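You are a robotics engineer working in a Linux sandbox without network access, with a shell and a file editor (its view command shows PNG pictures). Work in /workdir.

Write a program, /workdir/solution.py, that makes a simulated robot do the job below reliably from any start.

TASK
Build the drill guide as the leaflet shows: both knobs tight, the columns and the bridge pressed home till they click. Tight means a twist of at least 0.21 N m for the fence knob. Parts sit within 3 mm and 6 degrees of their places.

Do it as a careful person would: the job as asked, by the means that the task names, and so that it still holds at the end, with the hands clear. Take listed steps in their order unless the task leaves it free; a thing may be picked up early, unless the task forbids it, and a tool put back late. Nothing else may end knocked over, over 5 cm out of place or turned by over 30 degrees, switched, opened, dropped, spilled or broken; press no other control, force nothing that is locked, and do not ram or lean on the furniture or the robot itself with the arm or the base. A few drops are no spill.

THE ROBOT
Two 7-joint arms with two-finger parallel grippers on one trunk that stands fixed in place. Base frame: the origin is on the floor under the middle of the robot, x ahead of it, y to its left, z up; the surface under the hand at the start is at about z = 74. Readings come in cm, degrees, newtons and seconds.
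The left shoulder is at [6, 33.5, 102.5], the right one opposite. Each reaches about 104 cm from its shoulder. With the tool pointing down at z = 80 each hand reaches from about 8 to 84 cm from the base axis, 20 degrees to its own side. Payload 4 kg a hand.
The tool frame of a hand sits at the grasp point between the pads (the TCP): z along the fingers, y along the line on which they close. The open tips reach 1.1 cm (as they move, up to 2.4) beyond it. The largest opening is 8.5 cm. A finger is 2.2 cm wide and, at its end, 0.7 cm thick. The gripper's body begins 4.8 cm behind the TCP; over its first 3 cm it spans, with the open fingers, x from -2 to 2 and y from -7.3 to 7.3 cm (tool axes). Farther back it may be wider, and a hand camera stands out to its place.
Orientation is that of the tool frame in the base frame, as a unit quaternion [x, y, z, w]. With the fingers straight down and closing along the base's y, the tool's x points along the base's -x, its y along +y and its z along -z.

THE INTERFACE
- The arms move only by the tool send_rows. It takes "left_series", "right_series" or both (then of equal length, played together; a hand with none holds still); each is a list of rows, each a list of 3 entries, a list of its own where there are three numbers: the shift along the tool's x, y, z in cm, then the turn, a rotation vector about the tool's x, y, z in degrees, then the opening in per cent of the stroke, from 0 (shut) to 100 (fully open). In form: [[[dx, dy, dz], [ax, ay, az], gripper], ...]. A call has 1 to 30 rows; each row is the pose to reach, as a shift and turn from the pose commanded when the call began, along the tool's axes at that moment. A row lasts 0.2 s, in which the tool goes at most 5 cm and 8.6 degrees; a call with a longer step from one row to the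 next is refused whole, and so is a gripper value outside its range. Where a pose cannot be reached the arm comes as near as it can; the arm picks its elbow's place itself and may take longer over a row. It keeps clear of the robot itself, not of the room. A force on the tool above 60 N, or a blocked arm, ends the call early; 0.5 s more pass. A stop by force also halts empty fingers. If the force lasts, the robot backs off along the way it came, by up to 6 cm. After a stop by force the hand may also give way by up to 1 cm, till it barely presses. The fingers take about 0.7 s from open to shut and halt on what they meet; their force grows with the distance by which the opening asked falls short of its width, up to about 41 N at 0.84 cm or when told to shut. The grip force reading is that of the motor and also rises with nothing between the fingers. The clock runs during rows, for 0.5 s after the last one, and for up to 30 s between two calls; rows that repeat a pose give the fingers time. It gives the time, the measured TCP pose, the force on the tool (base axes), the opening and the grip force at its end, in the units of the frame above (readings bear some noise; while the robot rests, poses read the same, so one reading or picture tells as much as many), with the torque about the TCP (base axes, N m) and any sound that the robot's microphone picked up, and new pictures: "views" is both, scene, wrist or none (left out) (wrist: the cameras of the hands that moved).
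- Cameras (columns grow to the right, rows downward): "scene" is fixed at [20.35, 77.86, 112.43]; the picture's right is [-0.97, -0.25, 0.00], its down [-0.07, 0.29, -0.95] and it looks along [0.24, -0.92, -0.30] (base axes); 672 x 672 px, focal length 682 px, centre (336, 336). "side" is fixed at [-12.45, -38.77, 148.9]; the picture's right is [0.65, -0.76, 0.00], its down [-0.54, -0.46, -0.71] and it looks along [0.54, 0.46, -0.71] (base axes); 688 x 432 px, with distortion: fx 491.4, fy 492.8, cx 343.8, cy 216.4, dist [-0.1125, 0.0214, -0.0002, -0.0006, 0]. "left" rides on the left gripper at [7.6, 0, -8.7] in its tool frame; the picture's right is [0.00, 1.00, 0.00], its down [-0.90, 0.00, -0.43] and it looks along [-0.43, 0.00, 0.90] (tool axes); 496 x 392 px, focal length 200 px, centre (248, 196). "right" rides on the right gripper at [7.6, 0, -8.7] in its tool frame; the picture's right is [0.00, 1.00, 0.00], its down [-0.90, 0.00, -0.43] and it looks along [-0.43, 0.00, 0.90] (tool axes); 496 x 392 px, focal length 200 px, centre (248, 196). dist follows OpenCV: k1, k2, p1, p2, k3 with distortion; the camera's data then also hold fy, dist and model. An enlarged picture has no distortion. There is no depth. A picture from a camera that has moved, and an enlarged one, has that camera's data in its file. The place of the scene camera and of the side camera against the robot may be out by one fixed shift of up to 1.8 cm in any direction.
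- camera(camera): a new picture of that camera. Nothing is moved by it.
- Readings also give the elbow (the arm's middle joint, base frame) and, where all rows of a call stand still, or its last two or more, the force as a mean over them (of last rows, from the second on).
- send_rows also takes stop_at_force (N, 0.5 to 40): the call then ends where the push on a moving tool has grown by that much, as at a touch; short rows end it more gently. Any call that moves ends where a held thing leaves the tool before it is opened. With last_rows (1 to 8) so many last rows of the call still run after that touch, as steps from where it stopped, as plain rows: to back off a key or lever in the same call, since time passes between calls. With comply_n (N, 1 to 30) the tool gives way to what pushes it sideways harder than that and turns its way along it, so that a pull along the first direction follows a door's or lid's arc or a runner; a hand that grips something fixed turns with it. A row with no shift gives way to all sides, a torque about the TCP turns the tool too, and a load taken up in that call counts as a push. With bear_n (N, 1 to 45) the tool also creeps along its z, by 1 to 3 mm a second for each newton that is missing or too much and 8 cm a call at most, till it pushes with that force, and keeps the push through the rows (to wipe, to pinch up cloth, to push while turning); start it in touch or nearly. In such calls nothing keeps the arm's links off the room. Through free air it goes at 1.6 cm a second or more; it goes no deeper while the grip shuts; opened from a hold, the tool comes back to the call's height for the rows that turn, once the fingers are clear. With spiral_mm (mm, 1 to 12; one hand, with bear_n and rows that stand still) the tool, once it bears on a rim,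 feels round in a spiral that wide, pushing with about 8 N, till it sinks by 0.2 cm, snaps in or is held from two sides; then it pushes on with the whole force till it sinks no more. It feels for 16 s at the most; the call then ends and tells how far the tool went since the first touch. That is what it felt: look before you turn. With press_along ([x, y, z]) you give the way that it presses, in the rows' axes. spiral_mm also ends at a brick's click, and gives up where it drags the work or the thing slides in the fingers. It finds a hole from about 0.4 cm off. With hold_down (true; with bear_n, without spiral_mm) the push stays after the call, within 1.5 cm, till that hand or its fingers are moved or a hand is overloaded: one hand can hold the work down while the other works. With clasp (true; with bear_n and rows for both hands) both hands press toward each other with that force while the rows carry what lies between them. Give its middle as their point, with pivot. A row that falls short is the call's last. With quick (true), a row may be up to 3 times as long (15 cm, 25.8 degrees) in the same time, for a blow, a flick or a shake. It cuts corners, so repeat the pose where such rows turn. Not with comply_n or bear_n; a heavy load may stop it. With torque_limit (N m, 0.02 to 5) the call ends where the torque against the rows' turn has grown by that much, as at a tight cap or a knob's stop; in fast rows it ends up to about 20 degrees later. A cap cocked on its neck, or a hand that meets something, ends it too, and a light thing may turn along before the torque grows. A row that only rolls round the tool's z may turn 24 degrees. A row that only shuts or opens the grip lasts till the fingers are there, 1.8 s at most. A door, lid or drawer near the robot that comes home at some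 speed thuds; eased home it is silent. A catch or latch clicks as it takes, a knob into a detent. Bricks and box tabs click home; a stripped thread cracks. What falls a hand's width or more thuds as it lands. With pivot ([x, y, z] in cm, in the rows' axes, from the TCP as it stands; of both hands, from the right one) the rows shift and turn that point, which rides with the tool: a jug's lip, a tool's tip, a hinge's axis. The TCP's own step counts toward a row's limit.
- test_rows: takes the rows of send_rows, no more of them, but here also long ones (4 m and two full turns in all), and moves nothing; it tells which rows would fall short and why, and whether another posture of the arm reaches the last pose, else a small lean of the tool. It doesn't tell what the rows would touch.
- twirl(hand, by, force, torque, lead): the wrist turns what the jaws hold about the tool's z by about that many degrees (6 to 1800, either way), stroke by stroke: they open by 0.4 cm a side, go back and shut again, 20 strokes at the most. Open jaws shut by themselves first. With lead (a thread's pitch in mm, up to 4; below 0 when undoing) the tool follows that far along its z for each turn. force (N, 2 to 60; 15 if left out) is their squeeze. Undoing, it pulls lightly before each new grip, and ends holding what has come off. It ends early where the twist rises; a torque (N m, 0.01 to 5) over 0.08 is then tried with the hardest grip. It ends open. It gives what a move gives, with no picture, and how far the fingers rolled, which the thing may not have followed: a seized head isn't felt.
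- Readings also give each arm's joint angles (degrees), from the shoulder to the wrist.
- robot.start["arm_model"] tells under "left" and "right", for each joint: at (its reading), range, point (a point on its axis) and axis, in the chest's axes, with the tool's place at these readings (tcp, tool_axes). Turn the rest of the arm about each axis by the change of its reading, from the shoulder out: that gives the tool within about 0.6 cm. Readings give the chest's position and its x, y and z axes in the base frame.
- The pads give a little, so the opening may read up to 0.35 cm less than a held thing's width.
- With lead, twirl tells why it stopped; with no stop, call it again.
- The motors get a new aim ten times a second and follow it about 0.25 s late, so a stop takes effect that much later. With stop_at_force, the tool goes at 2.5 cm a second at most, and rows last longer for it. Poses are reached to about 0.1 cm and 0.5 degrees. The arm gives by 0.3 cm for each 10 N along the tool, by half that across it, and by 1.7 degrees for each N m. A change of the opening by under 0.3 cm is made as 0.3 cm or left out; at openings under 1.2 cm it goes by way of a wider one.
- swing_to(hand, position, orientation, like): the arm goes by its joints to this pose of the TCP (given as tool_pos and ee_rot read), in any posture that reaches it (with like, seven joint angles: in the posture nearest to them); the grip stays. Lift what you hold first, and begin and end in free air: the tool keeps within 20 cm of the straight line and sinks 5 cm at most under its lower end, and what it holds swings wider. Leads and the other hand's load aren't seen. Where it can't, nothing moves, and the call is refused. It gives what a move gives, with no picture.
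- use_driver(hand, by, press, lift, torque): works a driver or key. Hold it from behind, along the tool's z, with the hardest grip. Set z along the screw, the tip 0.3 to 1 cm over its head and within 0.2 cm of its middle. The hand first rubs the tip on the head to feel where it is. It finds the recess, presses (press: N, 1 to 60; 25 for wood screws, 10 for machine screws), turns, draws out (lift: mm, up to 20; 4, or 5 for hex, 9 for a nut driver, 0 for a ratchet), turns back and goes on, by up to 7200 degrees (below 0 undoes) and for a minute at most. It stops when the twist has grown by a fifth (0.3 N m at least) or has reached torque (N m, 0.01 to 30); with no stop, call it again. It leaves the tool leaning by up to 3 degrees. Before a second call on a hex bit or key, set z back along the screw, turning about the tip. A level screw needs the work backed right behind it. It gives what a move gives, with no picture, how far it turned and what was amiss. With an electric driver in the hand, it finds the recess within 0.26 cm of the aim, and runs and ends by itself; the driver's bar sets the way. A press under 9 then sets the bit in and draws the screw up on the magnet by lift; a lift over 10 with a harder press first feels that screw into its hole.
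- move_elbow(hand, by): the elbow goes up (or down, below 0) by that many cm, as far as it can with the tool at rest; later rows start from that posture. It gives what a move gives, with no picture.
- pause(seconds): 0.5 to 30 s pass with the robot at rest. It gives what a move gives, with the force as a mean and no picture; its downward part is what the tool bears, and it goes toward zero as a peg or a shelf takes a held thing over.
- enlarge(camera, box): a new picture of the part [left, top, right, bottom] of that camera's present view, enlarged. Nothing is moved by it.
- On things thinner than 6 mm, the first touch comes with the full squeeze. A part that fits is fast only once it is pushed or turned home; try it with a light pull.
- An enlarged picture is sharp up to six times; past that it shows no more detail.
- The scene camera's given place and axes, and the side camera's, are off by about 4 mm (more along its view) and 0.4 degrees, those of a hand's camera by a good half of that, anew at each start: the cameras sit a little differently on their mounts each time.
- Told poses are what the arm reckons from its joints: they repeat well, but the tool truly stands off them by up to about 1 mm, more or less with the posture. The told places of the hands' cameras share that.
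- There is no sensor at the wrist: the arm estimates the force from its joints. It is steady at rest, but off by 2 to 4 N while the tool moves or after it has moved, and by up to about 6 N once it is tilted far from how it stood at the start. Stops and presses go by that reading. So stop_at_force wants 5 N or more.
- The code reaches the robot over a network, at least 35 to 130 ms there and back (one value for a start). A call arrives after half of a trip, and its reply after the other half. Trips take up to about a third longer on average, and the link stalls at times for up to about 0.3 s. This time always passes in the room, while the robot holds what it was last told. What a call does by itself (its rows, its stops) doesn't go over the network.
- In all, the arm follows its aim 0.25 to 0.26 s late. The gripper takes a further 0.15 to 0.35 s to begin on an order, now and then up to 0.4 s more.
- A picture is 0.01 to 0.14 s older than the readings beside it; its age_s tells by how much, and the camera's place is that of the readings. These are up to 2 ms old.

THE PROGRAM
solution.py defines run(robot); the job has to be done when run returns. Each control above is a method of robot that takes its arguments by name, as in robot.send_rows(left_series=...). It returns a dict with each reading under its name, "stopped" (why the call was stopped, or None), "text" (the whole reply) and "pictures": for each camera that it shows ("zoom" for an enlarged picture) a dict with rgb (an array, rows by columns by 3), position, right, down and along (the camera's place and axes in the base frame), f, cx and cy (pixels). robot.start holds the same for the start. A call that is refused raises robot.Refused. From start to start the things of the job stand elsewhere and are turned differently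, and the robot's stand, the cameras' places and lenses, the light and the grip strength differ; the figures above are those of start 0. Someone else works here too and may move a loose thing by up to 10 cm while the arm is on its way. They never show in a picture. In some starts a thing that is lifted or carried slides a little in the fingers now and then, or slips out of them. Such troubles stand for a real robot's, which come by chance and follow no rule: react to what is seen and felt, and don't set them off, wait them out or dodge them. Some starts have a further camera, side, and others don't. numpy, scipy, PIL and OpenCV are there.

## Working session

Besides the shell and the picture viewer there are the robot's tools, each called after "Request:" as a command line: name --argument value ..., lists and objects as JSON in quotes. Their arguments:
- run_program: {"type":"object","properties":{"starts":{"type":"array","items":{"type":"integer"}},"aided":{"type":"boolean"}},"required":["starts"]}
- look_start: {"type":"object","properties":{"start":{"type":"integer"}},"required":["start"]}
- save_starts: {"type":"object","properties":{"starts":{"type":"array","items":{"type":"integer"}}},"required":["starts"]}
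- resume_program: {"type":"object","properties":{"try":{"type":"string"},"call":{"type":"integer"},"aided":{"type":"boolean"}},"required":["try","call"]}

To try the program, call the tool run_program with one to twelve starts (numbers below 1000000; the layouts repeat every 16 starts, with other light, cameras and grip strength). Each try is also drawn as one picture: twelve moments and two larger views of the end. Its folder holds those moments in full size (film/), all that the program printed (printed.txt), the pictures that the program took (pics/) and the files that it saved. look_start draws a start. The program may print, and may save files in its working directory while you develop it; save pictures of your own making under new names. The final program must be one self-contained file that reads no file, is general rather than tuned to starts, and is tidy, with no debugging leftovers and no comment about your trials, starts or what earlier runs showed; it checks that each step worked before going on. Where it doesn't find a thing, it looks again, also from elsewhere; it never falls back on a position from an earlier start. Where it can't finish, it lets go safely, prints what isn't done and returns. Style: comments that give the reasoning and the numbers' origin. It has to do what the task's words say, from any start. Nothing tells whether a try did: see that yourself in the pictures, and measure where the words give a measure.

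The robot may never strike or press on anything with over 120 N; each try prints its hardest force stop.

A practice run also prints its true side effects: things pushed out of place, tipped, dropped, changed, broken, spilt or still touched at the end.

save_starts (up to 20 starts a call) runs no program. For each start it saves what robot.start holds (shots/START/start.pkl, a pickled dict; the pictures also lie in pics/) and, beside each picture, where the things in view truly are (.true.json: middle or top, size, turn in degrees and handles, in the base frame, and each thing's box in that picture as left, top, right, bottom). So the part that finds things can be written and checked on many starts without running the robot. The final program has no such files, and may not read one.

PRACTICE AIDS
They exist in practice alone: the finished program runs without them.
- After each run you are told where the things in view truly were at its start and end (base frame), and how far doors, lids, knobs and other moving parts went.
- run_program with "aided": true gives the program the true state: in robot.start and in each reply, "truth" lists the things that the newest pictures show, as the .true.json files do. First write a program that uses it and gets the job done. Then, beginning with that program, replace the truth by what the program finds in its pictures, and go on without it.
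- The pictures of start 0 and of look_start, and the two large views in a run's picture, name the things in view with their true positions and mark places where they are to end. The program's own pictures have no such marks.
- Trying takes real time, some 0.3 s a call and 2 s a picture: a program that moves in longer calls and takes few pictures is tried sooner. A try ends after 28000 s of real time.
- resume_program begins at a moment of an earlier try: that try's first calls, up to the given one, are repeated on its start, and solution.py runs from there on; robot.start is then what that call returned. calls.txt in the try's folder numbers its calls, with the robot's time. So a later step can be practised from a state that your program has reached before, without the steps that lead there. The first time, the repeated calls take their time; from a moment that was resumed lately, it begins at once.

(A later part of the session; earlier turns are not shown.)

Request:
run_program --starts '[26,30]' --aided true

```text
start 26: the program ran to its end; ended at 162 s after 82 calls; force stops 0; side effects: none; picture: runs/017_start26/film.png
truly, at the start (base frame, cm): drill bush middle [26.3, 31.1, 76.3], turned -150.0 degrees; edge fence middle [27.6, 7.0, 76.5], turned -90.0 degrees; spring seat middle [50.9, 21.3, 75.7], turned -81.0 degrees; return spring middle [39.9, 32.5, 78.2], turned 36.0 degrees; spring seat middle [35.4, 21.9, 75.7], turned -135.0 degrees; return spring middle [44.2, 29.0, 78.2], turned -175.0 degrees; guide carriage middle [49.1, -13.0, 81.0], turned -90.0 degrees; depth stop middle [32.3, -19.8, 78.2], turned 100.0 degrees; stop ring middle [36.8, 26.9, 75.8], turned 37.0 degrees; fence knob middle [22.8, -2.5, 76.2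], turned 164.0 degrees; guide column middle [51.5, 32.0, 83.5], turned 90.0 degrees; fence knob middle [29.6, -5.1, 76.2], turned 0.0 degrees; guide column middle [51.5, 25.5, 83.5], turned 90.0 degrees; top bridge middle [38.8, -13.0, 76.0], turned -90.0 degrees; blue work t-shirt middle [44.9, 50.6, 79.0], its own corners (two of the hem, then the upper outer ends) [[40.6, 40.8, 74.6], [42.5, 44.0, 74.5], [48.9, 41.0, 77.4], [47.4, 41.0, 74.8]], the middle of its top edge [47.0, 56.5, 82.2], 12% lying open; guide base middle [42.5, 7.0, 77.1], turned -90.0 degrees
truly, at the end (base frame, cm): drill bush middle [44.0, 7.0, 76.4], turned 172.0 degrees; edge fence middle [37.7, 7.1, 76.5], turned -90.0 degrees; spring seat middle [50.9, 21.3, 75.7], turned -81.0 degrees; return spring middle [39.9, 32.5, 78.2], turned 36.0 degrees; spring seat middle [35.4, 21.9, 75.7], turned -135.0 degrees; return spring middle [44.2, 29.0, 78.2], turned -175.0 degrees; guide carriage middle [49.1, -13.0, 81.0], turned -90.0 degrees; depth stop middle [32.3, -19.8, 78.2], turned 100.0 degrees; stop ring middle [36.8, 26.9, 75.8], turned 37.0 degrees; fence knob middle [22.8, -2.5, 76.2], turned 164.0 degrees; guide column middle [51.5, 32.0, 83.5], turned 90.0 degrees; fence knob middle [29.6, -5.1, 76.2], turned 0.0 degrees; guide column middle [51.5, 25.5, 83.5], turned 90.0 degrees; top bridge middle [38.8, -13.0, 76.0], turned -90.0 degrees; earplug box middle [37.5, -31.5, 79.1], turned -98.0 degrees; folded blue work t-shirt middle [40.4, -39.9, 76.9], turned -89.0 degrees
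The drill guide is built.

start 30: the program ran to its end; ended at 164 s after 85 calls; force stops 0; side effects: none; picture: runs/017_start30/film.png
truly, at the start (base frame, cm): drill bush middle [46.4, 20.9, 76.3], turned -38.0 degrees; edge fence middle [32.6, 7.0, 76.5], turned -90.0 degrees; spring seat middle [35.9, 16.8, 75.7], turned -139.0 degrees; return spring middle [46.8, 30.9, 78.2], turned -67.0 degrees; spring seat middle [57.2, 9.0, 75.7], turned 177.0 degrees; return spring middle [50.7, 29.4, 78.2], turned -156.0 degrees; guide carriage middle [56.3, -10.7, 80.6], turned 163.0 degrees; depth stop middle [28.9, -9.4, 78.2], turned -149.0 degrees; stop ring middle [29.5, 32.9, 75.8], turned 167.0 degrees; fence knob middle [33.6, -3.3, 76.2], turned 104.0 degrees; guide column middle [56.5, 32.0, 83.5], turned 90.0 degrees; fence knob middle [33.5, -14.8, 76.2], turned -158.0 degrees; guide column middle [56.5, 25.5, 83.5], turned 90.0 degrees; top bridge middle [43.8, -13.0, 76.0], turned -90.0 degrees; blue work t-shirt middle [49.9, 50.6, 79.0], its own corners (two of the hem, then the upper outer ends) [[45.6, 40.8, 74.6], [47.5, 44.0, 74.5], [53.9, 41.0, 77.4], [52.4, 41.0, 74.8]], the middle of its top edge [52.0, 56.5, 82.2], 12% lying open; chalk reel middle [54.5, -31.6, 79.4], turned -78.0 degrees
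truly, at the end (base frame, cm): drill bush middle [49.0, 7.0, 76.4], turned 137.0 degrees; edge fence middle [42.7, 6.9, 76.5], turned -90.0 degrees; spring seat middle [35.9, 16.8, 75.7], turned -139.0 degrees; return spring middle [46.8, 30.9, 78.2], turned -67.0 degrees; spring seat middle [57.2, 9.0, 75.7], turned 177.0 degrees; return spring middle [50.7, 29.4, 78.2], turned -156.0 degrees; guide carriage middle [56.3, -10.7, 80.6], turned 163.0 degrees; depth stop middle [28.9, -9.4, 78.2], turned -149.0 degrees; stop ring middle [29.5, 32.9, 75.8], turned 167.0 degrees; fence knob middle [33.6, -3.3, 76.2], turned 104.0 degrees; guide column middle [56.5, 32.0, 83.5], turned 90.0 degrees; fence knob middle [33.5, -14.8, 76.2], turned -158.0 degrees; guide column middle [56.5, 25.5, 83.5], turned 90.0 degrees; top bridge middle [43.8, -13.0, 76.0], turned -90.0 degrees; earplug box middle [42.5, -31.5, 79.1], turned -98.0 degrees; folded blue work t-shirt middle [45.4, -39.9, 76.9], turned -89.0 degrees
The drill guide is built.
```

```bash
cd /workdir/dev; ls; wc -l *.py; cat mk.sh; cat z_dev.py; cat ../runs/017_start26/dev.txt | head -150
```

```text
M13left.pkl
M13right.pkl
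a_geom.py
b_parts.py
c_fit.py
cache
d_find.py
dv.py
e_arm.py
f_plan.py
g_job.py
kin.py
kin_body.py
meas.py
mk.sh
mont.py
p12.py
p_survey.py
probe_lib.py
t1.py
t10.py
t11.py
t12.py
t13.py
t14.py
t15.py
t16.py
t17.py
t18.py
t19.py
t2.py
t20.py
t21.py
t22.py
t3.py
t4.py
t5.py
t6.py
t7.py
t8.py
t9.py
t_cal.py
t_dims.py
z_dev.py
   274 a_geom.py
    93 b_parts.py
   261 c_fit.py
   353 d_find.py
    55 dv.py
   260 e_arm.py
   236 f_plan.py
   507 g_job.py
    23 kin.py
    17 kin_body.py
    34 meas.py
    10 mont.py
    41 p12.py
    44 p_survey.py
    62 probe_lib.py
     5 t1.py
    14 t10.py
    15 t11.py
    13 t12.py
     6 t13.py
    11 t14.py
    10 t15.py
    25 t16.py
    12 t17.py
    20 t18.py
    24 t19.py
    29 t2.py
     4 t20.py
    15 t21.py
    13 t22.py
     8 t3.py
    11 t4.py
    22 t5.py
    13 t6.py
     8 t7.py
    12 t8.py
    10 t9.py
    29 t_cal.py
    44 t_dims.py
    95 z_dev.py
  2738 total
#!/bin/bash
cd /workdir/dev; cat a_geom.py b_parts.py c_fit.py d_find.py e_arm.py f_plan.py g_job.py > /workdir/solution.py
[ "$1" = final ] || cat z_dev.py $@ >> /workdir/solution.py
python -m py_compile /workdir/solution.py && wc -l /workdir/solution.py


# ===== development wrapper (not part of the final program) =====
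import pickle, time, traceback, os
np.set_printoptions(precision=2, suppress=True, linewidth=200)
_L = open('dev.txt', 'w') if __name__ != 'offline' else None
_S = dict(job=None, n=0, truth={}, log=[], t0=time.time())
def _say(*a):
    j = _S['job']; line = '%4d %6.1f ' % (_S['n'], j.rig.reading['clock'] if j else 0) + ' '.join(str(x) for x in a)
    if _L: _L.write(line + '\n'); _L.flush()
    else: print(line)
def _rel(p):
    b = _S['job'].bench.base
    return np.asarray(p) - (_S.setdefault('B', b[:3, 3].copy()) if b is not None else 0)
_TN = {'bush':'drill bush','fence':'edge fence','spring':'return spring','carriage':'guide carriage','knob':'fence knob','column':'guide column','bridge':'top bridge'}
def _true(kind, T):
    pts = kind.shape.skin()[0]; c = apply(T, (pts.min(0) + pts.max(0)) / 2)
    L = [t for t in _S['truth'].get(_TN.get(kind.name, kind.name), [])]
    if not L: return ''
    t = min(L, key=lambda t: norm(np.array(t['centre']) - c))
    return 'ERR %s tilt %.0f/%s' % (c - t['centre'], tilt_of(T), t.get('tilt'))
class _Rec:
    def __init__(s, robot): s.r, s.start, s.Refused = robot, robot.start, robot.Refused
    def __getattr__(s, name):
        def f(**k):
            _S['n'] += 1
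            try: r = getattr(s.r, name)(**k)
            except s.r.Refused as e:
                _S['log'].append((name, k, str(e))); _say('REFUSED', name, e); raise
            _S['log'].append((name, k, r))
            if r.get('pictures') and r.get('truth') is not None:
                _S['truth'] = {}
                for t in r['truth']:
                    if 'centre' in t: _S['truth'].setdefault(t['name'], []).append(t)
            if name not in ('enlarge', 'camera'):
                h = k.get('hand') or ('left' if 'left_series' in k else 'right')
                extra = [l for l in r['text'].split('\n') if not l.startswith(('left_', 'right_', 'clock', 'chest')) and l.strip()]
                opt = {a: b for a, b in k.items() if 'series' not in a}
                _say('      .', h[0], len(k.get(h + '_series', [])), opt or '', _rel(r[h + '_tool_pos']) if 'B' in _S else r[h + '_tool_pos'], 'F', r[h + '_force'], 'Mz', r[h + '_moment'][2], 'w', r[h + '_gripper_width'], r[h + '_grip_force'],
                     [int(a) for a in r[h + '_joint angles']], ('!! ' + ' | '.join(extra)[:260]) if extra else '')
            return r
        return f
def _wrap(owner, name, show):
    f = getattr(owner, name) if not isinstance(owner, dict) else owner[name]
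    def g(*a, **k):
        t = time.process_time()
        if owner is Job and name in ('do', 'tighten', 'press_home', 'lay_down', 'recover', 'find_guide', 'overview', 'seek_base'):
            _say('>>', name, *[x.kind.name for x in a[1:2] if hasattr(x, 'kind')])
        try: r = f(*a, **k)
        except Trouble as e:
            if not hasattr(e, 'said'): e.said = 1; _say('TROUBLE', name, e)
            raise
        if show: _say(name, *show(r, *a, **k), '(%.0fs)' % (time.process_time() - t) if time.process_time() - t > 3 else '')
        return r
    owner.__setitem__(name, g) if isinstance(owner, dict) else setattr(owner, name, g)
def _part(p): return p.kind.name, _rel(p.middle), 'tilt %.0f yaw %.0f' % (tilt_of(p.T), yaw_of(p.T)), 'score %.2f' % p.score, _true(p.kind, p.T)
for _n in ('do', 'tighten', 'press_home', 'lay_down', 'recover', 'find_guide', 'overview', 'seek_base', 'insert', 'locate', 'look_at', 'travel', 'take'): _wrap(Job, _n, None)
_wrap(Job, 'survey', lambda r, j: [j.bench.base[:3, 3], 'yaw %.2f' % yaw_of(j.bench.base), 'board', j.bench.board[:3, 3], *[('\n        mount', h.lens.mount[:3, 3], rotvec(h.lens.mount[:3, :3]), h.lens.gains) and '\n        mount %s %s %s' % (h.lens.mount[:3, 3], rotvec(h.lens.mount[:3, :3]), h.lens.gains) for h in j.hands], *['\n        ' + ' '.join(map(str, _part(p)[:4])) for p in j.bench.loose]])
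_wrap(Job, 'touch_base', lambda r, j, h: ['%.3f' % r, 'was %.3f' % j.bench.base[2, 3]])
_wrap(Bench, 'find_base', lambda r, b, v: ['%.2f' % r, b.base[:3, 3] if b.base is not None else None, b.base is not None and '%.1f' % yaw_of(b.base)])
_wrap(Job, 'inspect', lambda r, j, s, seat: [*_part(r), 'from', _rel(s.middle), '%.2f' % s.score])
_wrap(Job, 'sits', lambda r, j, k, s: [k.name, bool(r)])
_wrap(globals(), 'calibrate', lambda r, *a: [r[0][:3, 3], '%.2f' % yaw_of(r[0]), '%.2f' % r[1]])
_wrap(globals(), 'plan_for', lambda r, b, p, *a: [r[0].hand.name, r[1], 'cost %.1f gap %.2f drop %.1f lean %.0f %.0f' % (r[0].cost, r[0].gap, r[0].drop, 180 - tilt_of(p.T @ r[0].grasp), 180 - tilt_of(r[0].goal @ r[0].grasp)), 'held', apply(inv(r[0].grasp), p.kind.middle), 'goal', _rel(r[0].goal[:3, 3]), '%.0f' % tilt_of(r[0].goal)])
_fit = fit_pose
def fit_pose(shape, T, views, slack, others=(), axes=np.eye(3), reaches=(0.25, 0.15, 0.1, 0.07), prior=None):
    import sys
    r = _fit(shape, T, views, slack, others, axes, reaches, prior)
    f = sys._getframe(1); who = f.f_code.co_name
    if who == 'scored': f = f.f_back; who = f.f_code.co_name
    if who in ('take', 'measure_hold', 'measure_guide', 'sits'):
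        P = T if prior is None else prior; c = shape.skin()[0].mean(0)
        if who == 'sits': P = f.f_locals['part'].T
        kind = next((k for k in sum(FAMILIES, []) if k.shape is shape), None)
        _say('   fit', who, len(views), 'shift', (apply(r[0], c) - apply(P, c)) @ axes, 'turn', rotvec(r[0][:3, :3] @ P[:3, :3].T) @ axes, 'support %.2f' % r[1],
             _true(kind, r[0]) if kind else 'base %s %.1f' % (_rel(r[0][:3, 3]), yaw_of(r[0])))
    return r
_scored = scored
def scored(kind, T, views, others, slack):
    import sys
    p = _scored(kind, T, views, others, slack); f = sys._getframe(1); who = f.f_code.co_name
    if who in ('take', 'sits'):
        P = f.f_locals['part'].T
        _say('   scored', who, len(views), '%.2f' % p.score, 'shift', p.middle - apply(P, kind.middle), 'turn %.1f' % off_seat(kind, p.T, P)[1], _true(kind, p.T))
    return p
_init = Job.__init__
def _new(self, robot): _init(self, robot); _S['job'] = self
Job.__init__ = _new
_run = run
def run(robot):
    try: _run(_Rec(robot))
    except Exception: _say(traceback.format_exc()); print(traceback.format_exc()[-900:])
    finally:
        _say('END real %.0f cpu %.0f' % (time.time() - _S['t0'], time.process_time()))
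        if _L: pickle.dump((dict(robot.start), _S['log']), open('log.pkl', 'wb'))
   2    0.0 find_base 0.62 [42.49  7.13 75.2 ] 0.0 
   2    0.0 >> overview
   3    0.0       . l 30  [36.48, 41.92, 104.31] F [-0.7, -0.8, 1.6] Mz 0.14 w 8.51 0.1 [8, 1, 25, 105, 0, 72, 72] !! left joints allow a turn about the tool's z of: [100.0, -240.0]
   4    8.4       . l 4  [36.03, 42.0, 104.0] F [-1.2, -1.0, 1.0] Mz 0.04 w 8.51 0.2 [7, 1, 25, 106, 0, 72, 87] !! left joints allow a turn about the tool's z of: [80.0, -260.0]
   5    9.7       . r 14  [30.46, -15.17, 100.78] F [0.9, 0.1, 1.7] Mz -0.06 w 8.51 0.2 [58, -4, 1, 123, 25, 56, 19] !! right joints allow a turn about the tool's z of: [190.0, -160.0]
   9   13.1       . r 14  [45.85, -3.9, 98.62] F [-0.7, 0.6, 0.2] Mz -0.02 w 8.51 0.1 [47, 35, 19, 69, -8, 86, -29] !! right joints allow a turn about the tool's z of: [180.0, -250.0]
  13   16.7       . r 14  [39.39, -12.54, 103.19] F [-0.3, 0.4, -0.5] Mz -0.2 w 8.51 0.0 [47, 4, 35, 110, -28, 58, -84] !! right joints allow a turn about the tool's z of: [90.0, -260.0]
  17   20.3       . r 10  [38.48, 10.18, 89.25] F [0.0, 0.5, -0.5] Mz -0.08 w 8.51 0.1 [57, 39, 19, 81, -27, 63, -69] !! right joints allow a turn about the tool's z of: [120.0, -310.0]
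  19   23.1       . r 23  [42.87, 3.24, 89.72] F [0.3, 0.9, -1.0] Mz -0.13 w 8.51 0.0 [53, 34, -5, 93, 31, 53, 53] !! right joints allow a turn about the tool's z of: [280.0, -140.0]
  20   28.4 >> overview
  21   28.4       . r 17  [35.88, -42.04, 103.99] F [1.3, -0.8, 0.3] Mz -0.06 w 8.51 0.2 [3, 1, 21, 106, 0, 72, 88] !! right joints allow a turn about the tool's z of: [260.0, -80.0]
  22   32.5       . l 7  [30.57, 29.4, 100.79] F [-0.6, -0.7, 0.9] Mz 0.01 w 8.51 0.1 [21, -19, -2, 133, 15, 49, 58] !! left joints allow a turn about the tool's z of: [200.0, -240.0]
  26   34.5       . l 14  [45.89, 18.11, 98.56] F [-1.0, -1.0, 1.9] Mz -0.09 w 8.51 0.0 [22, 25, -1, 85, 4, 78, -24] !! left joints allow a turn about the tool's z of: [250.0, -210.0]
  30   38.1       . l 14  [39.44, 26.77, 103.1] F [0.0, -1.4, -0.9] Mz 0.04 w 8.51 0.1 [3, 3, 15, 111, -26, 67, -62] !! left joints allow a turn about the tool's z of: [240.0, -110.0]
  34   41.7       . l 10  [38.55, 4.09, 89.27] F [-0.9, -1.0, 1.5] Mz 0.08 w 8.51 0.0 [31, 28, -3, 100, -12, 53, -66] !! left joints allow a turn about the tool's z of: [310.0, -160.0]
  36   44.6       . l 23  [42.99, 10.98, 89.61] F [-1.1, 0.2, 0.7] Mz -0.11 w 8.51 0.0 [25, 25, -26, 113, 46, 46, 47] !! left joints allow a turn about the tool's z of: [140.0, -330.0]
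  37   49.9 find_base 0.52 [42.52  7.04 75.2 ] 0.1 (4s)
  37   49.9 calibrate [42.51  7.02 75.4 ] 0.17 0.46 
  38   49.9       . l 6  [46.71, 7.05, 80.44] F [-0.9, -0.8, 2.5] Mz -0.02 w 0.0 28.1 [12, 45, -32, 96, 31, 47, 71] !! left joints allow a turn about the tool's z of: [130.0, -320.0]
  39   55.8       . l 21 {'stop_at_force': 6.0} [46.75, 6.99, 78.8] F [-1.3, -0.4, 2.3] Mz 0.0 w 0.0 28.3 [12, 46, -31, 97, 32, 45, 70] !! left joints allow a turn about the tool's z of: [130.0, -320.0] | stopped in row 15 (left hand): the force on the tool changed by as much as was asked; the commanded pose now lies on the row's line, as far along as the tool got
  39   59.5 touch_base 75.232 was 75.396 
  39   59.5 calibrate [42.59  7.03 75.23] 0.20 0.45 
  39   59.5 survey [42.59  7.03 75.23] yaw 0.20 board [42.58  7.03 75.18] 
        mount [-0.14 -0.01  0.12] [-0.03  0.32 -0.37] [1.08 1.04 1.02] 
        mount [-0.1  -0.03  0.25] [-0.04  0.09  0.03] [0.99 0.94 0.89] 
        column [ 8.91 18.55  8.33] tilt 1 yaw -10 score 0.33 
        column [ 9.11 25.15  8.22] tilt 0 yaw -1 score 0.31 
        carriage [  7.31 -19.76   7.17] tilt 1 yaw 0 score 0.65 
        bridge [ -3.29 -20.04   0.78] tilt 0 yaw -0 score 0.62 
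        fence [-14.82  -0.07   1.82] tilt 0 yaw 0 score 0.60 
        spring [-2.7  25.49  2.96] tilt 1 yaw -3 score 0.34 
        spring [ 1.65 21.85  2.96] tilt 1 yaw -10 score 0.32 
        stop ring [-5.78 19.87  0.67] tilt 0 yaw 6 score 0.60 
        depth stop [-10.21 -26.84   5.27] tilt 1 yaw -4 score 0.64 
        bush [-16.29  23.98   1.34] tilt 0 yaw 116 score 0.41 
        knob [-12.92 -12.13   1.22] tilt 0 yaw 119 score 0.62 
        spring seat [-7.14 14.89  0.53] tilt 0 yaw -2 score 0.53 
        spring seat [ 8.37 14.35  0.51] tilt 0 yaw 6 score 0.45 
        knob [-23.79  -0.05   0.82] tilt 122 yaw -178 score 0.17 (59s)
  39   59.5 >> do fence
  40   59.5       . l 10  [-14.05   0.06  14.56] F [-0.3, 0.2, 0.2] Mz -0.14 w 0.0 28.9 [26, 18, -45, 127, 46, 42, 75] !! left joints allow a turn about the tool's z of: [130.0, -340.0]
  42   92.0       . l 22  [-15.64   0.23  14.57] F [0.0, -1.0, 0.3] Mz -0.04 w 0.0 28.1 [33, 27, -15, 105, -1, 64, -26] !! left joints allow a turn about the tool's z of: [280.0, -220.0]
  43   97.1 inspect fence [-14.98  -0.05   1.79] tilt 0 yaw 0 score 0.58 ERR [-0.05  0.06 -0.01] tilt 0/0 from [-14.82  -0.07   1.82] 0.60 (3s)
  43   97.1 plan_for right True cost 0.7 gap 0.80 drop 0.0 lean 0 0 held [-0.08  0.05  1.85] goal [-4.8  -0.02  0.2 ] 0 
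  44   97.1       . l 14  [-6.62 35.03 28.75] F [-1.2, -2.0, 0.8] Mz 0.05 w 0.0 28.3 [-13, 1, 3, 106, 0, 72, 87] !! left joints allow a turn about the tool's z of: [80.0, -260.0]
  45  103.9       . r 18  [-15.08   0.17   6.83] F [0.8, 0.1, 1.0] Mz -0.09 w 5.24 0.0 [56, 36, -7, 102, 7, 41, 22] !! right joints allow a turn about the tool's z of: [220.0, -200.0]
  46  108.1    scored take 1 0.37 shift [ 0.19 -0.03  0.04] turn 0.5 ERR [0.14 0.02 0.03] tilt 0/0
  46  108.1    fit take 1 shift [ 0.08 -0.05  0.01] turn [-0.34 -0.12  0.82] support 0.34 ERR [ 0.03  0.01 -0.01] tilt 0/0
  47  108.1       . r 2  [-15.01   0.11   6.86] F [0.9, 0.5, -0.1] Mz -0.13 w 5.24 0.0 [56, 36, -7, 102, 7, 42, 22] !! right joints allow a turn about the tool's z of: [220.0, -200.0]
  48  109.2       . r 8 {'stop_at_force': 6.0} [-15.     0.13   3.8 ] F [1.1, -0.2, 1.3] Mz -0.04 w 5.24 0.0 [57, 39, -7, 103, 8, 37, 21] !! right joints allow a turn about the tool's z of: [220.0, -200.0]
  49  111.4       . r 1  [-14.99   0.1    3.85] F [0.4, -0.4, 0.6] Mz -0.08 w 3.61 35.1 [57, 39, -7, 103, 8, 37, 21] !! right joints allow a turn about the tool's z of: [220.0, -200.0]
  50  113.2       . r 2  [-15.02   0.08   5.82] F [-0.6, 0.0, -2.1] Mz -0.26 w 3.61 35.5 [56, 37, -8, 102, 7, 40, 22] !! right joints allow a turn about the tool's z of: [220.0, -200.0]
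  51  114.2       . r 7  [-4.8   0.18  7.89] F [0.2, 1.4, -1.0] Mz 0.01 w 3.61 35.0 [47, 40, -7, 90, 6, 49, 33] !! right joints allow a turn about the tool's z of: [260.0, -180.0]
  53  116.2    fit measure_hold 2 shift [ 0.01  0.04 -0.01] turn [0.07 0.38 0.27] support 0.70 ERR [0.14 0.02 0.04] tilt 1/0
  53  116.2    fit measure_hold 2 shift [ 0.01  0.04 -0.02] turn [0.09 0.4  0.27] support 0.71 ERR [0.14 0.02 0.05] tilt 1/0
  53  116.2    fit measure_guide 2 shift [0.05 0.   0.  ] turn [ 0.    0.   -0.26] support 0.59 base [0.05 0.   0.  ] -0.1
  54  116.2       . r 2  [-4.83  0.18  7.08] F [-0.9, -0.5, -0.4] Mz -0.06 w 3.61 35.0 [47, 41, -7, 90, 6, 48, 33] !! right joints allow a turn about the tool's z of: [260.0, -180.0]
  55  117.4       . r 7 {'stop_at_force': 6.0} [-4.8   0.15  6.08] F [0.4, 1.3, -0.3] Mz -0.22 w 3.61 35.4 [47, 42, -7, 90, 7, 46, 32] !! right joints allow a turn about the tool's z of: [260.0, -180.0]
  56  119.4       . r 6 {'stop_at_force': 6.0} [-4.79  0.16  3.9 ] F [1.6, -0.1, 0.1] Mz -0.04 w 3.61 35.6 [47, 44, -7, 91, 7, 44, 32] !! right joints allow a turn about the tool's z of: [260.0, -180.0]
  57  121.1       . r 1  [-4.79  0.19  3.94] F [2.2, 0.1, 1.5] Mz -0.11 w 4.45 0.0 [47, 44, -6, 91, 7, 44, 32] !! right joints allow a turn about the tool's z of: [260.0, -180.0]
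  58  122.3       . r 2  [-4.77  0.21  6.99] F [-0.5, 1.4, 0.0] Mz -0.12 w 4.45 0.0 [47, 41, -7, 90, 7, 48, 32] !! right joints allow a turn about the tool's z of: [260.0, -180.0]
  59  123.2       . r 5  [-4.36 -1.77 12.86] F [1.1, -0.1, 1.1] Mz -0.04 w 4.45 0.0 [54, 43, -5, 75, 15, 74, 35] !! right joints allow a turn about the tool's z of: [260.0, -160.0]
  60  125.1    fit measure_guide 1 shift [-0.01  0.    0.  ] turn [-0.   -0.   -0.17] support 0.60 base [0.04 0.01 0.  ] -0.2
  60  125.1    scored sits 1 0.46 shift [0.   0.05 0.02] turn 0.3 ERR [0.13 0.   0.06] tilt 0/0
  60  125.1 sits fence True 
  60  125.1 >> do bush
  61  125.1       . r 17  [ -6.67 -49.09  28.73] F [0.0, -0.2, 0.0] Mz 0.06 w 4.45 0.0 [1, 1, 19, 106, 0, 72, 87] !! right joints allow a turn about the tool's z of: [260.0, -80.0]
  62  129.4       . l 9  [-15.62  22.72  10.51] F [-0.3, -1.4, 1.5] Mz -0.03 w 0.0 28.2 [13, 18, -12, 132, 19, 46, 17] !! left joints allow a turn about the tool's z of: [230.0, -320.0]
  64  131.8       . l 17  [-15.53  25.31  10.58] F [-0.7, -0.8, -0.1] Mz 0.03 w 0.0 28.2 [-9, 16, 9, 135, -21, 44, -24] !! left joints allow a turn about the tool's z of: [330.0, -230.0]
  65  135.9 inspect bush [-16.32  24.1    1.2 ] tilt 0 yaw 9 score 0.70 ERR [-0.04  0.03  0.02] tilt 0/0 from [-16.29  23.98   1.34] 0.41 
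  65  135.9 plan_for left True cost 1.4 gap 0.80 drop 0.5 lean 22 22 held [0.17 0.   2.16] goal [1.54 0.   0.1 ] 0 
  66  135.9       . l 11  [-14.5   23.95   6.04] F [-0.2, -1.8, 3.1] Mz 0.04 w 4.2 0.0 [3, 30, -2, 125, 2, 46, -1] !! left joints allow a turn about the tool's z of: [270.0, -270.0]
  67  141.2    scored take 1 0.66 shift [-0.05  0.03 -0.02] turn 0.5 ERR [-0.08  0.05 -0.  ] tilt 1/0
  67  141.2    fit take 3 shift [0.   0.01 0.01] turn [-0.04 -0.44  0.  ] support 0.65 ERR [-0.03  0.04  0.03] tilt 1/0
  68  141.2       . l 2  [-14.5   24.05   6.05] F [0.1, -1.8, 3.2] Mz 0.07 w 4.2 0.1 [3, 30, -2, 126, 2, 45, -1] !! left joints allow a turn about the tool's z of: [270.0, -270.0]
  69  142.2       . l 8 {'stop_at_force': 6.0} [-15.68  24.05   3.2 ] F [-0.2, -0.7, 2.5] Mz 0.06 w 4.2 0.0 [3, 34, -2, 129, 2, 38, -1] !! left joints allow a turn about the tool's z of: [270.0, -270.0]
  70  144.4       . l 1  [-15.7   24.06   3.2 ] F [0.0, -0.8, 2.6] Mz 0.06 w 2.55 36.0 [3, 34, -2, 129, 2, 38, -1] !! left joints allow a turn about the tool's z of: [270.0, -270.0]
  71  146.1       . l 2  [-15.69  24.08   5.25] F [0.2, -1.2, 0.3] Mz 0.03 w 2.55 36.2 [3, 30, -2, 128, 2, 42, -1] !! left joints allow a turn about the tool's z of: [270.0, -270.0]
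  72  147.0       . l 13  [ 2.   -0.45  5.65] F [-1.1, -1.7, 1.1] Mz 0.0 w 2.55 36.3 [30, 52, -11, 74, 12, 75, 0] !! left joints allow a turn about the tool's z of: [210.0, -230.0]
  74  150.2    fit measure_hold 2 shift [-0.07 -0.02  0.01] turn [ 0.03 -0.26 -0.02] support 0.71 ERR [-0.09 -0.01  0.1 ] tilt 0/0
  74  150.2    fit measure_hold 2 shift [-0.12 -0.02  0.08] turn [ 0.05 -0.43 -0.04] support 0.74 ERR [-0.14  0.04  0.05] tilt 0/0
  74  150.2    fit measure_guide 2 shift [-0.2   0.02 -0.  ] turn [-0.   -0.    0.17] support 0.58 base [-0.16  0.03  0.  ] -0.1
  75  150.2       . l 2  [ 1.79 -0.43  4.92] F [-0.7, -1.6, 1.0] Mz -0.03 w 2.55 35.8 [30, 53, -11, 75, 12, 74, 0] !! left joints allow a turn about the tool's z of: [210.0, -230.0]
  76  151.5       . l 7 {'stop_at_force': 6.0} [ 1.81 -0.45  3.78] F [-0.1, -1.5, 1.8] Mz 0.06 w 2.55 36.5 [30, 54, -11, 75, 12, 73, 0] !! left joints allow a turn about the tool's z of: [210.0, -230.0]
  77  153.4       . l 1 {'stop_at_force': 6.0} [ 1.81 -0.46  3.8 ] F [-0.2, -1.4, 1.6] Mz 0.06 w 2.55 35.7 [30, 54, -11, 75, 12, 73, 0] !! left joints allow a turn about the tool's z of: [210.0, -230.0]
  78  154.2       . l 1  [ 1.82 -0.46  3.81] F [-0.2, -1.5, 2.3] Mz 0.05 w 3.39 0.1 [30, 54, -11, 75, 12, 73, 0] !! left joints allow a turn about the tool's z of: [210.0, -230.0]
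  79  155.4       . l 2  [ 2.63 -1.26  6.59] F [0.2, -0.9, 1.7] Mz 0.18 w 3.39 0.0 [30, 53, -11, 71, 11, 78, 0] !! left joints allow a turn about the tool's z of: [200.0, -220.0]
  80  156.3       . l 5  [ 0.14  2.11 10.55] F [1.4, -1.9, 1.8] Mz 0.16 w 3.39 0.1 [28, 42, -15, 86, 16, 71, 10] !! left joints allow a turn about the tool's z of: [200.0, -260.0]
  81  158.1    fit measure_guide 1 shift [ 0.06 -0.03 -0.  ] turn [-0.   -0.    0.36] support 0.57 base [-0.1  0.  -0. ] 0.3
  81  158.1    scored sits 1 0.35 shift [ 0.    0.08 -0.07] turn 1.0 ERR [-0.01  0.12 -0.04] tilt 1/0
  81  158.1 sits bush True 
  81  158.1 >> recover
  82  158.1       . l 13  [-6.69 35.05 28.83] F [-0.6, -0.6, 0.0] Mz 0.04 w 3.39 0.1 [-21, 1, -4, 105, 0, 72, 86] !! left joints allow a turn about the tool's z of: [90.0, -260.0]
  82  161.5 END real 220 cpu 68
```

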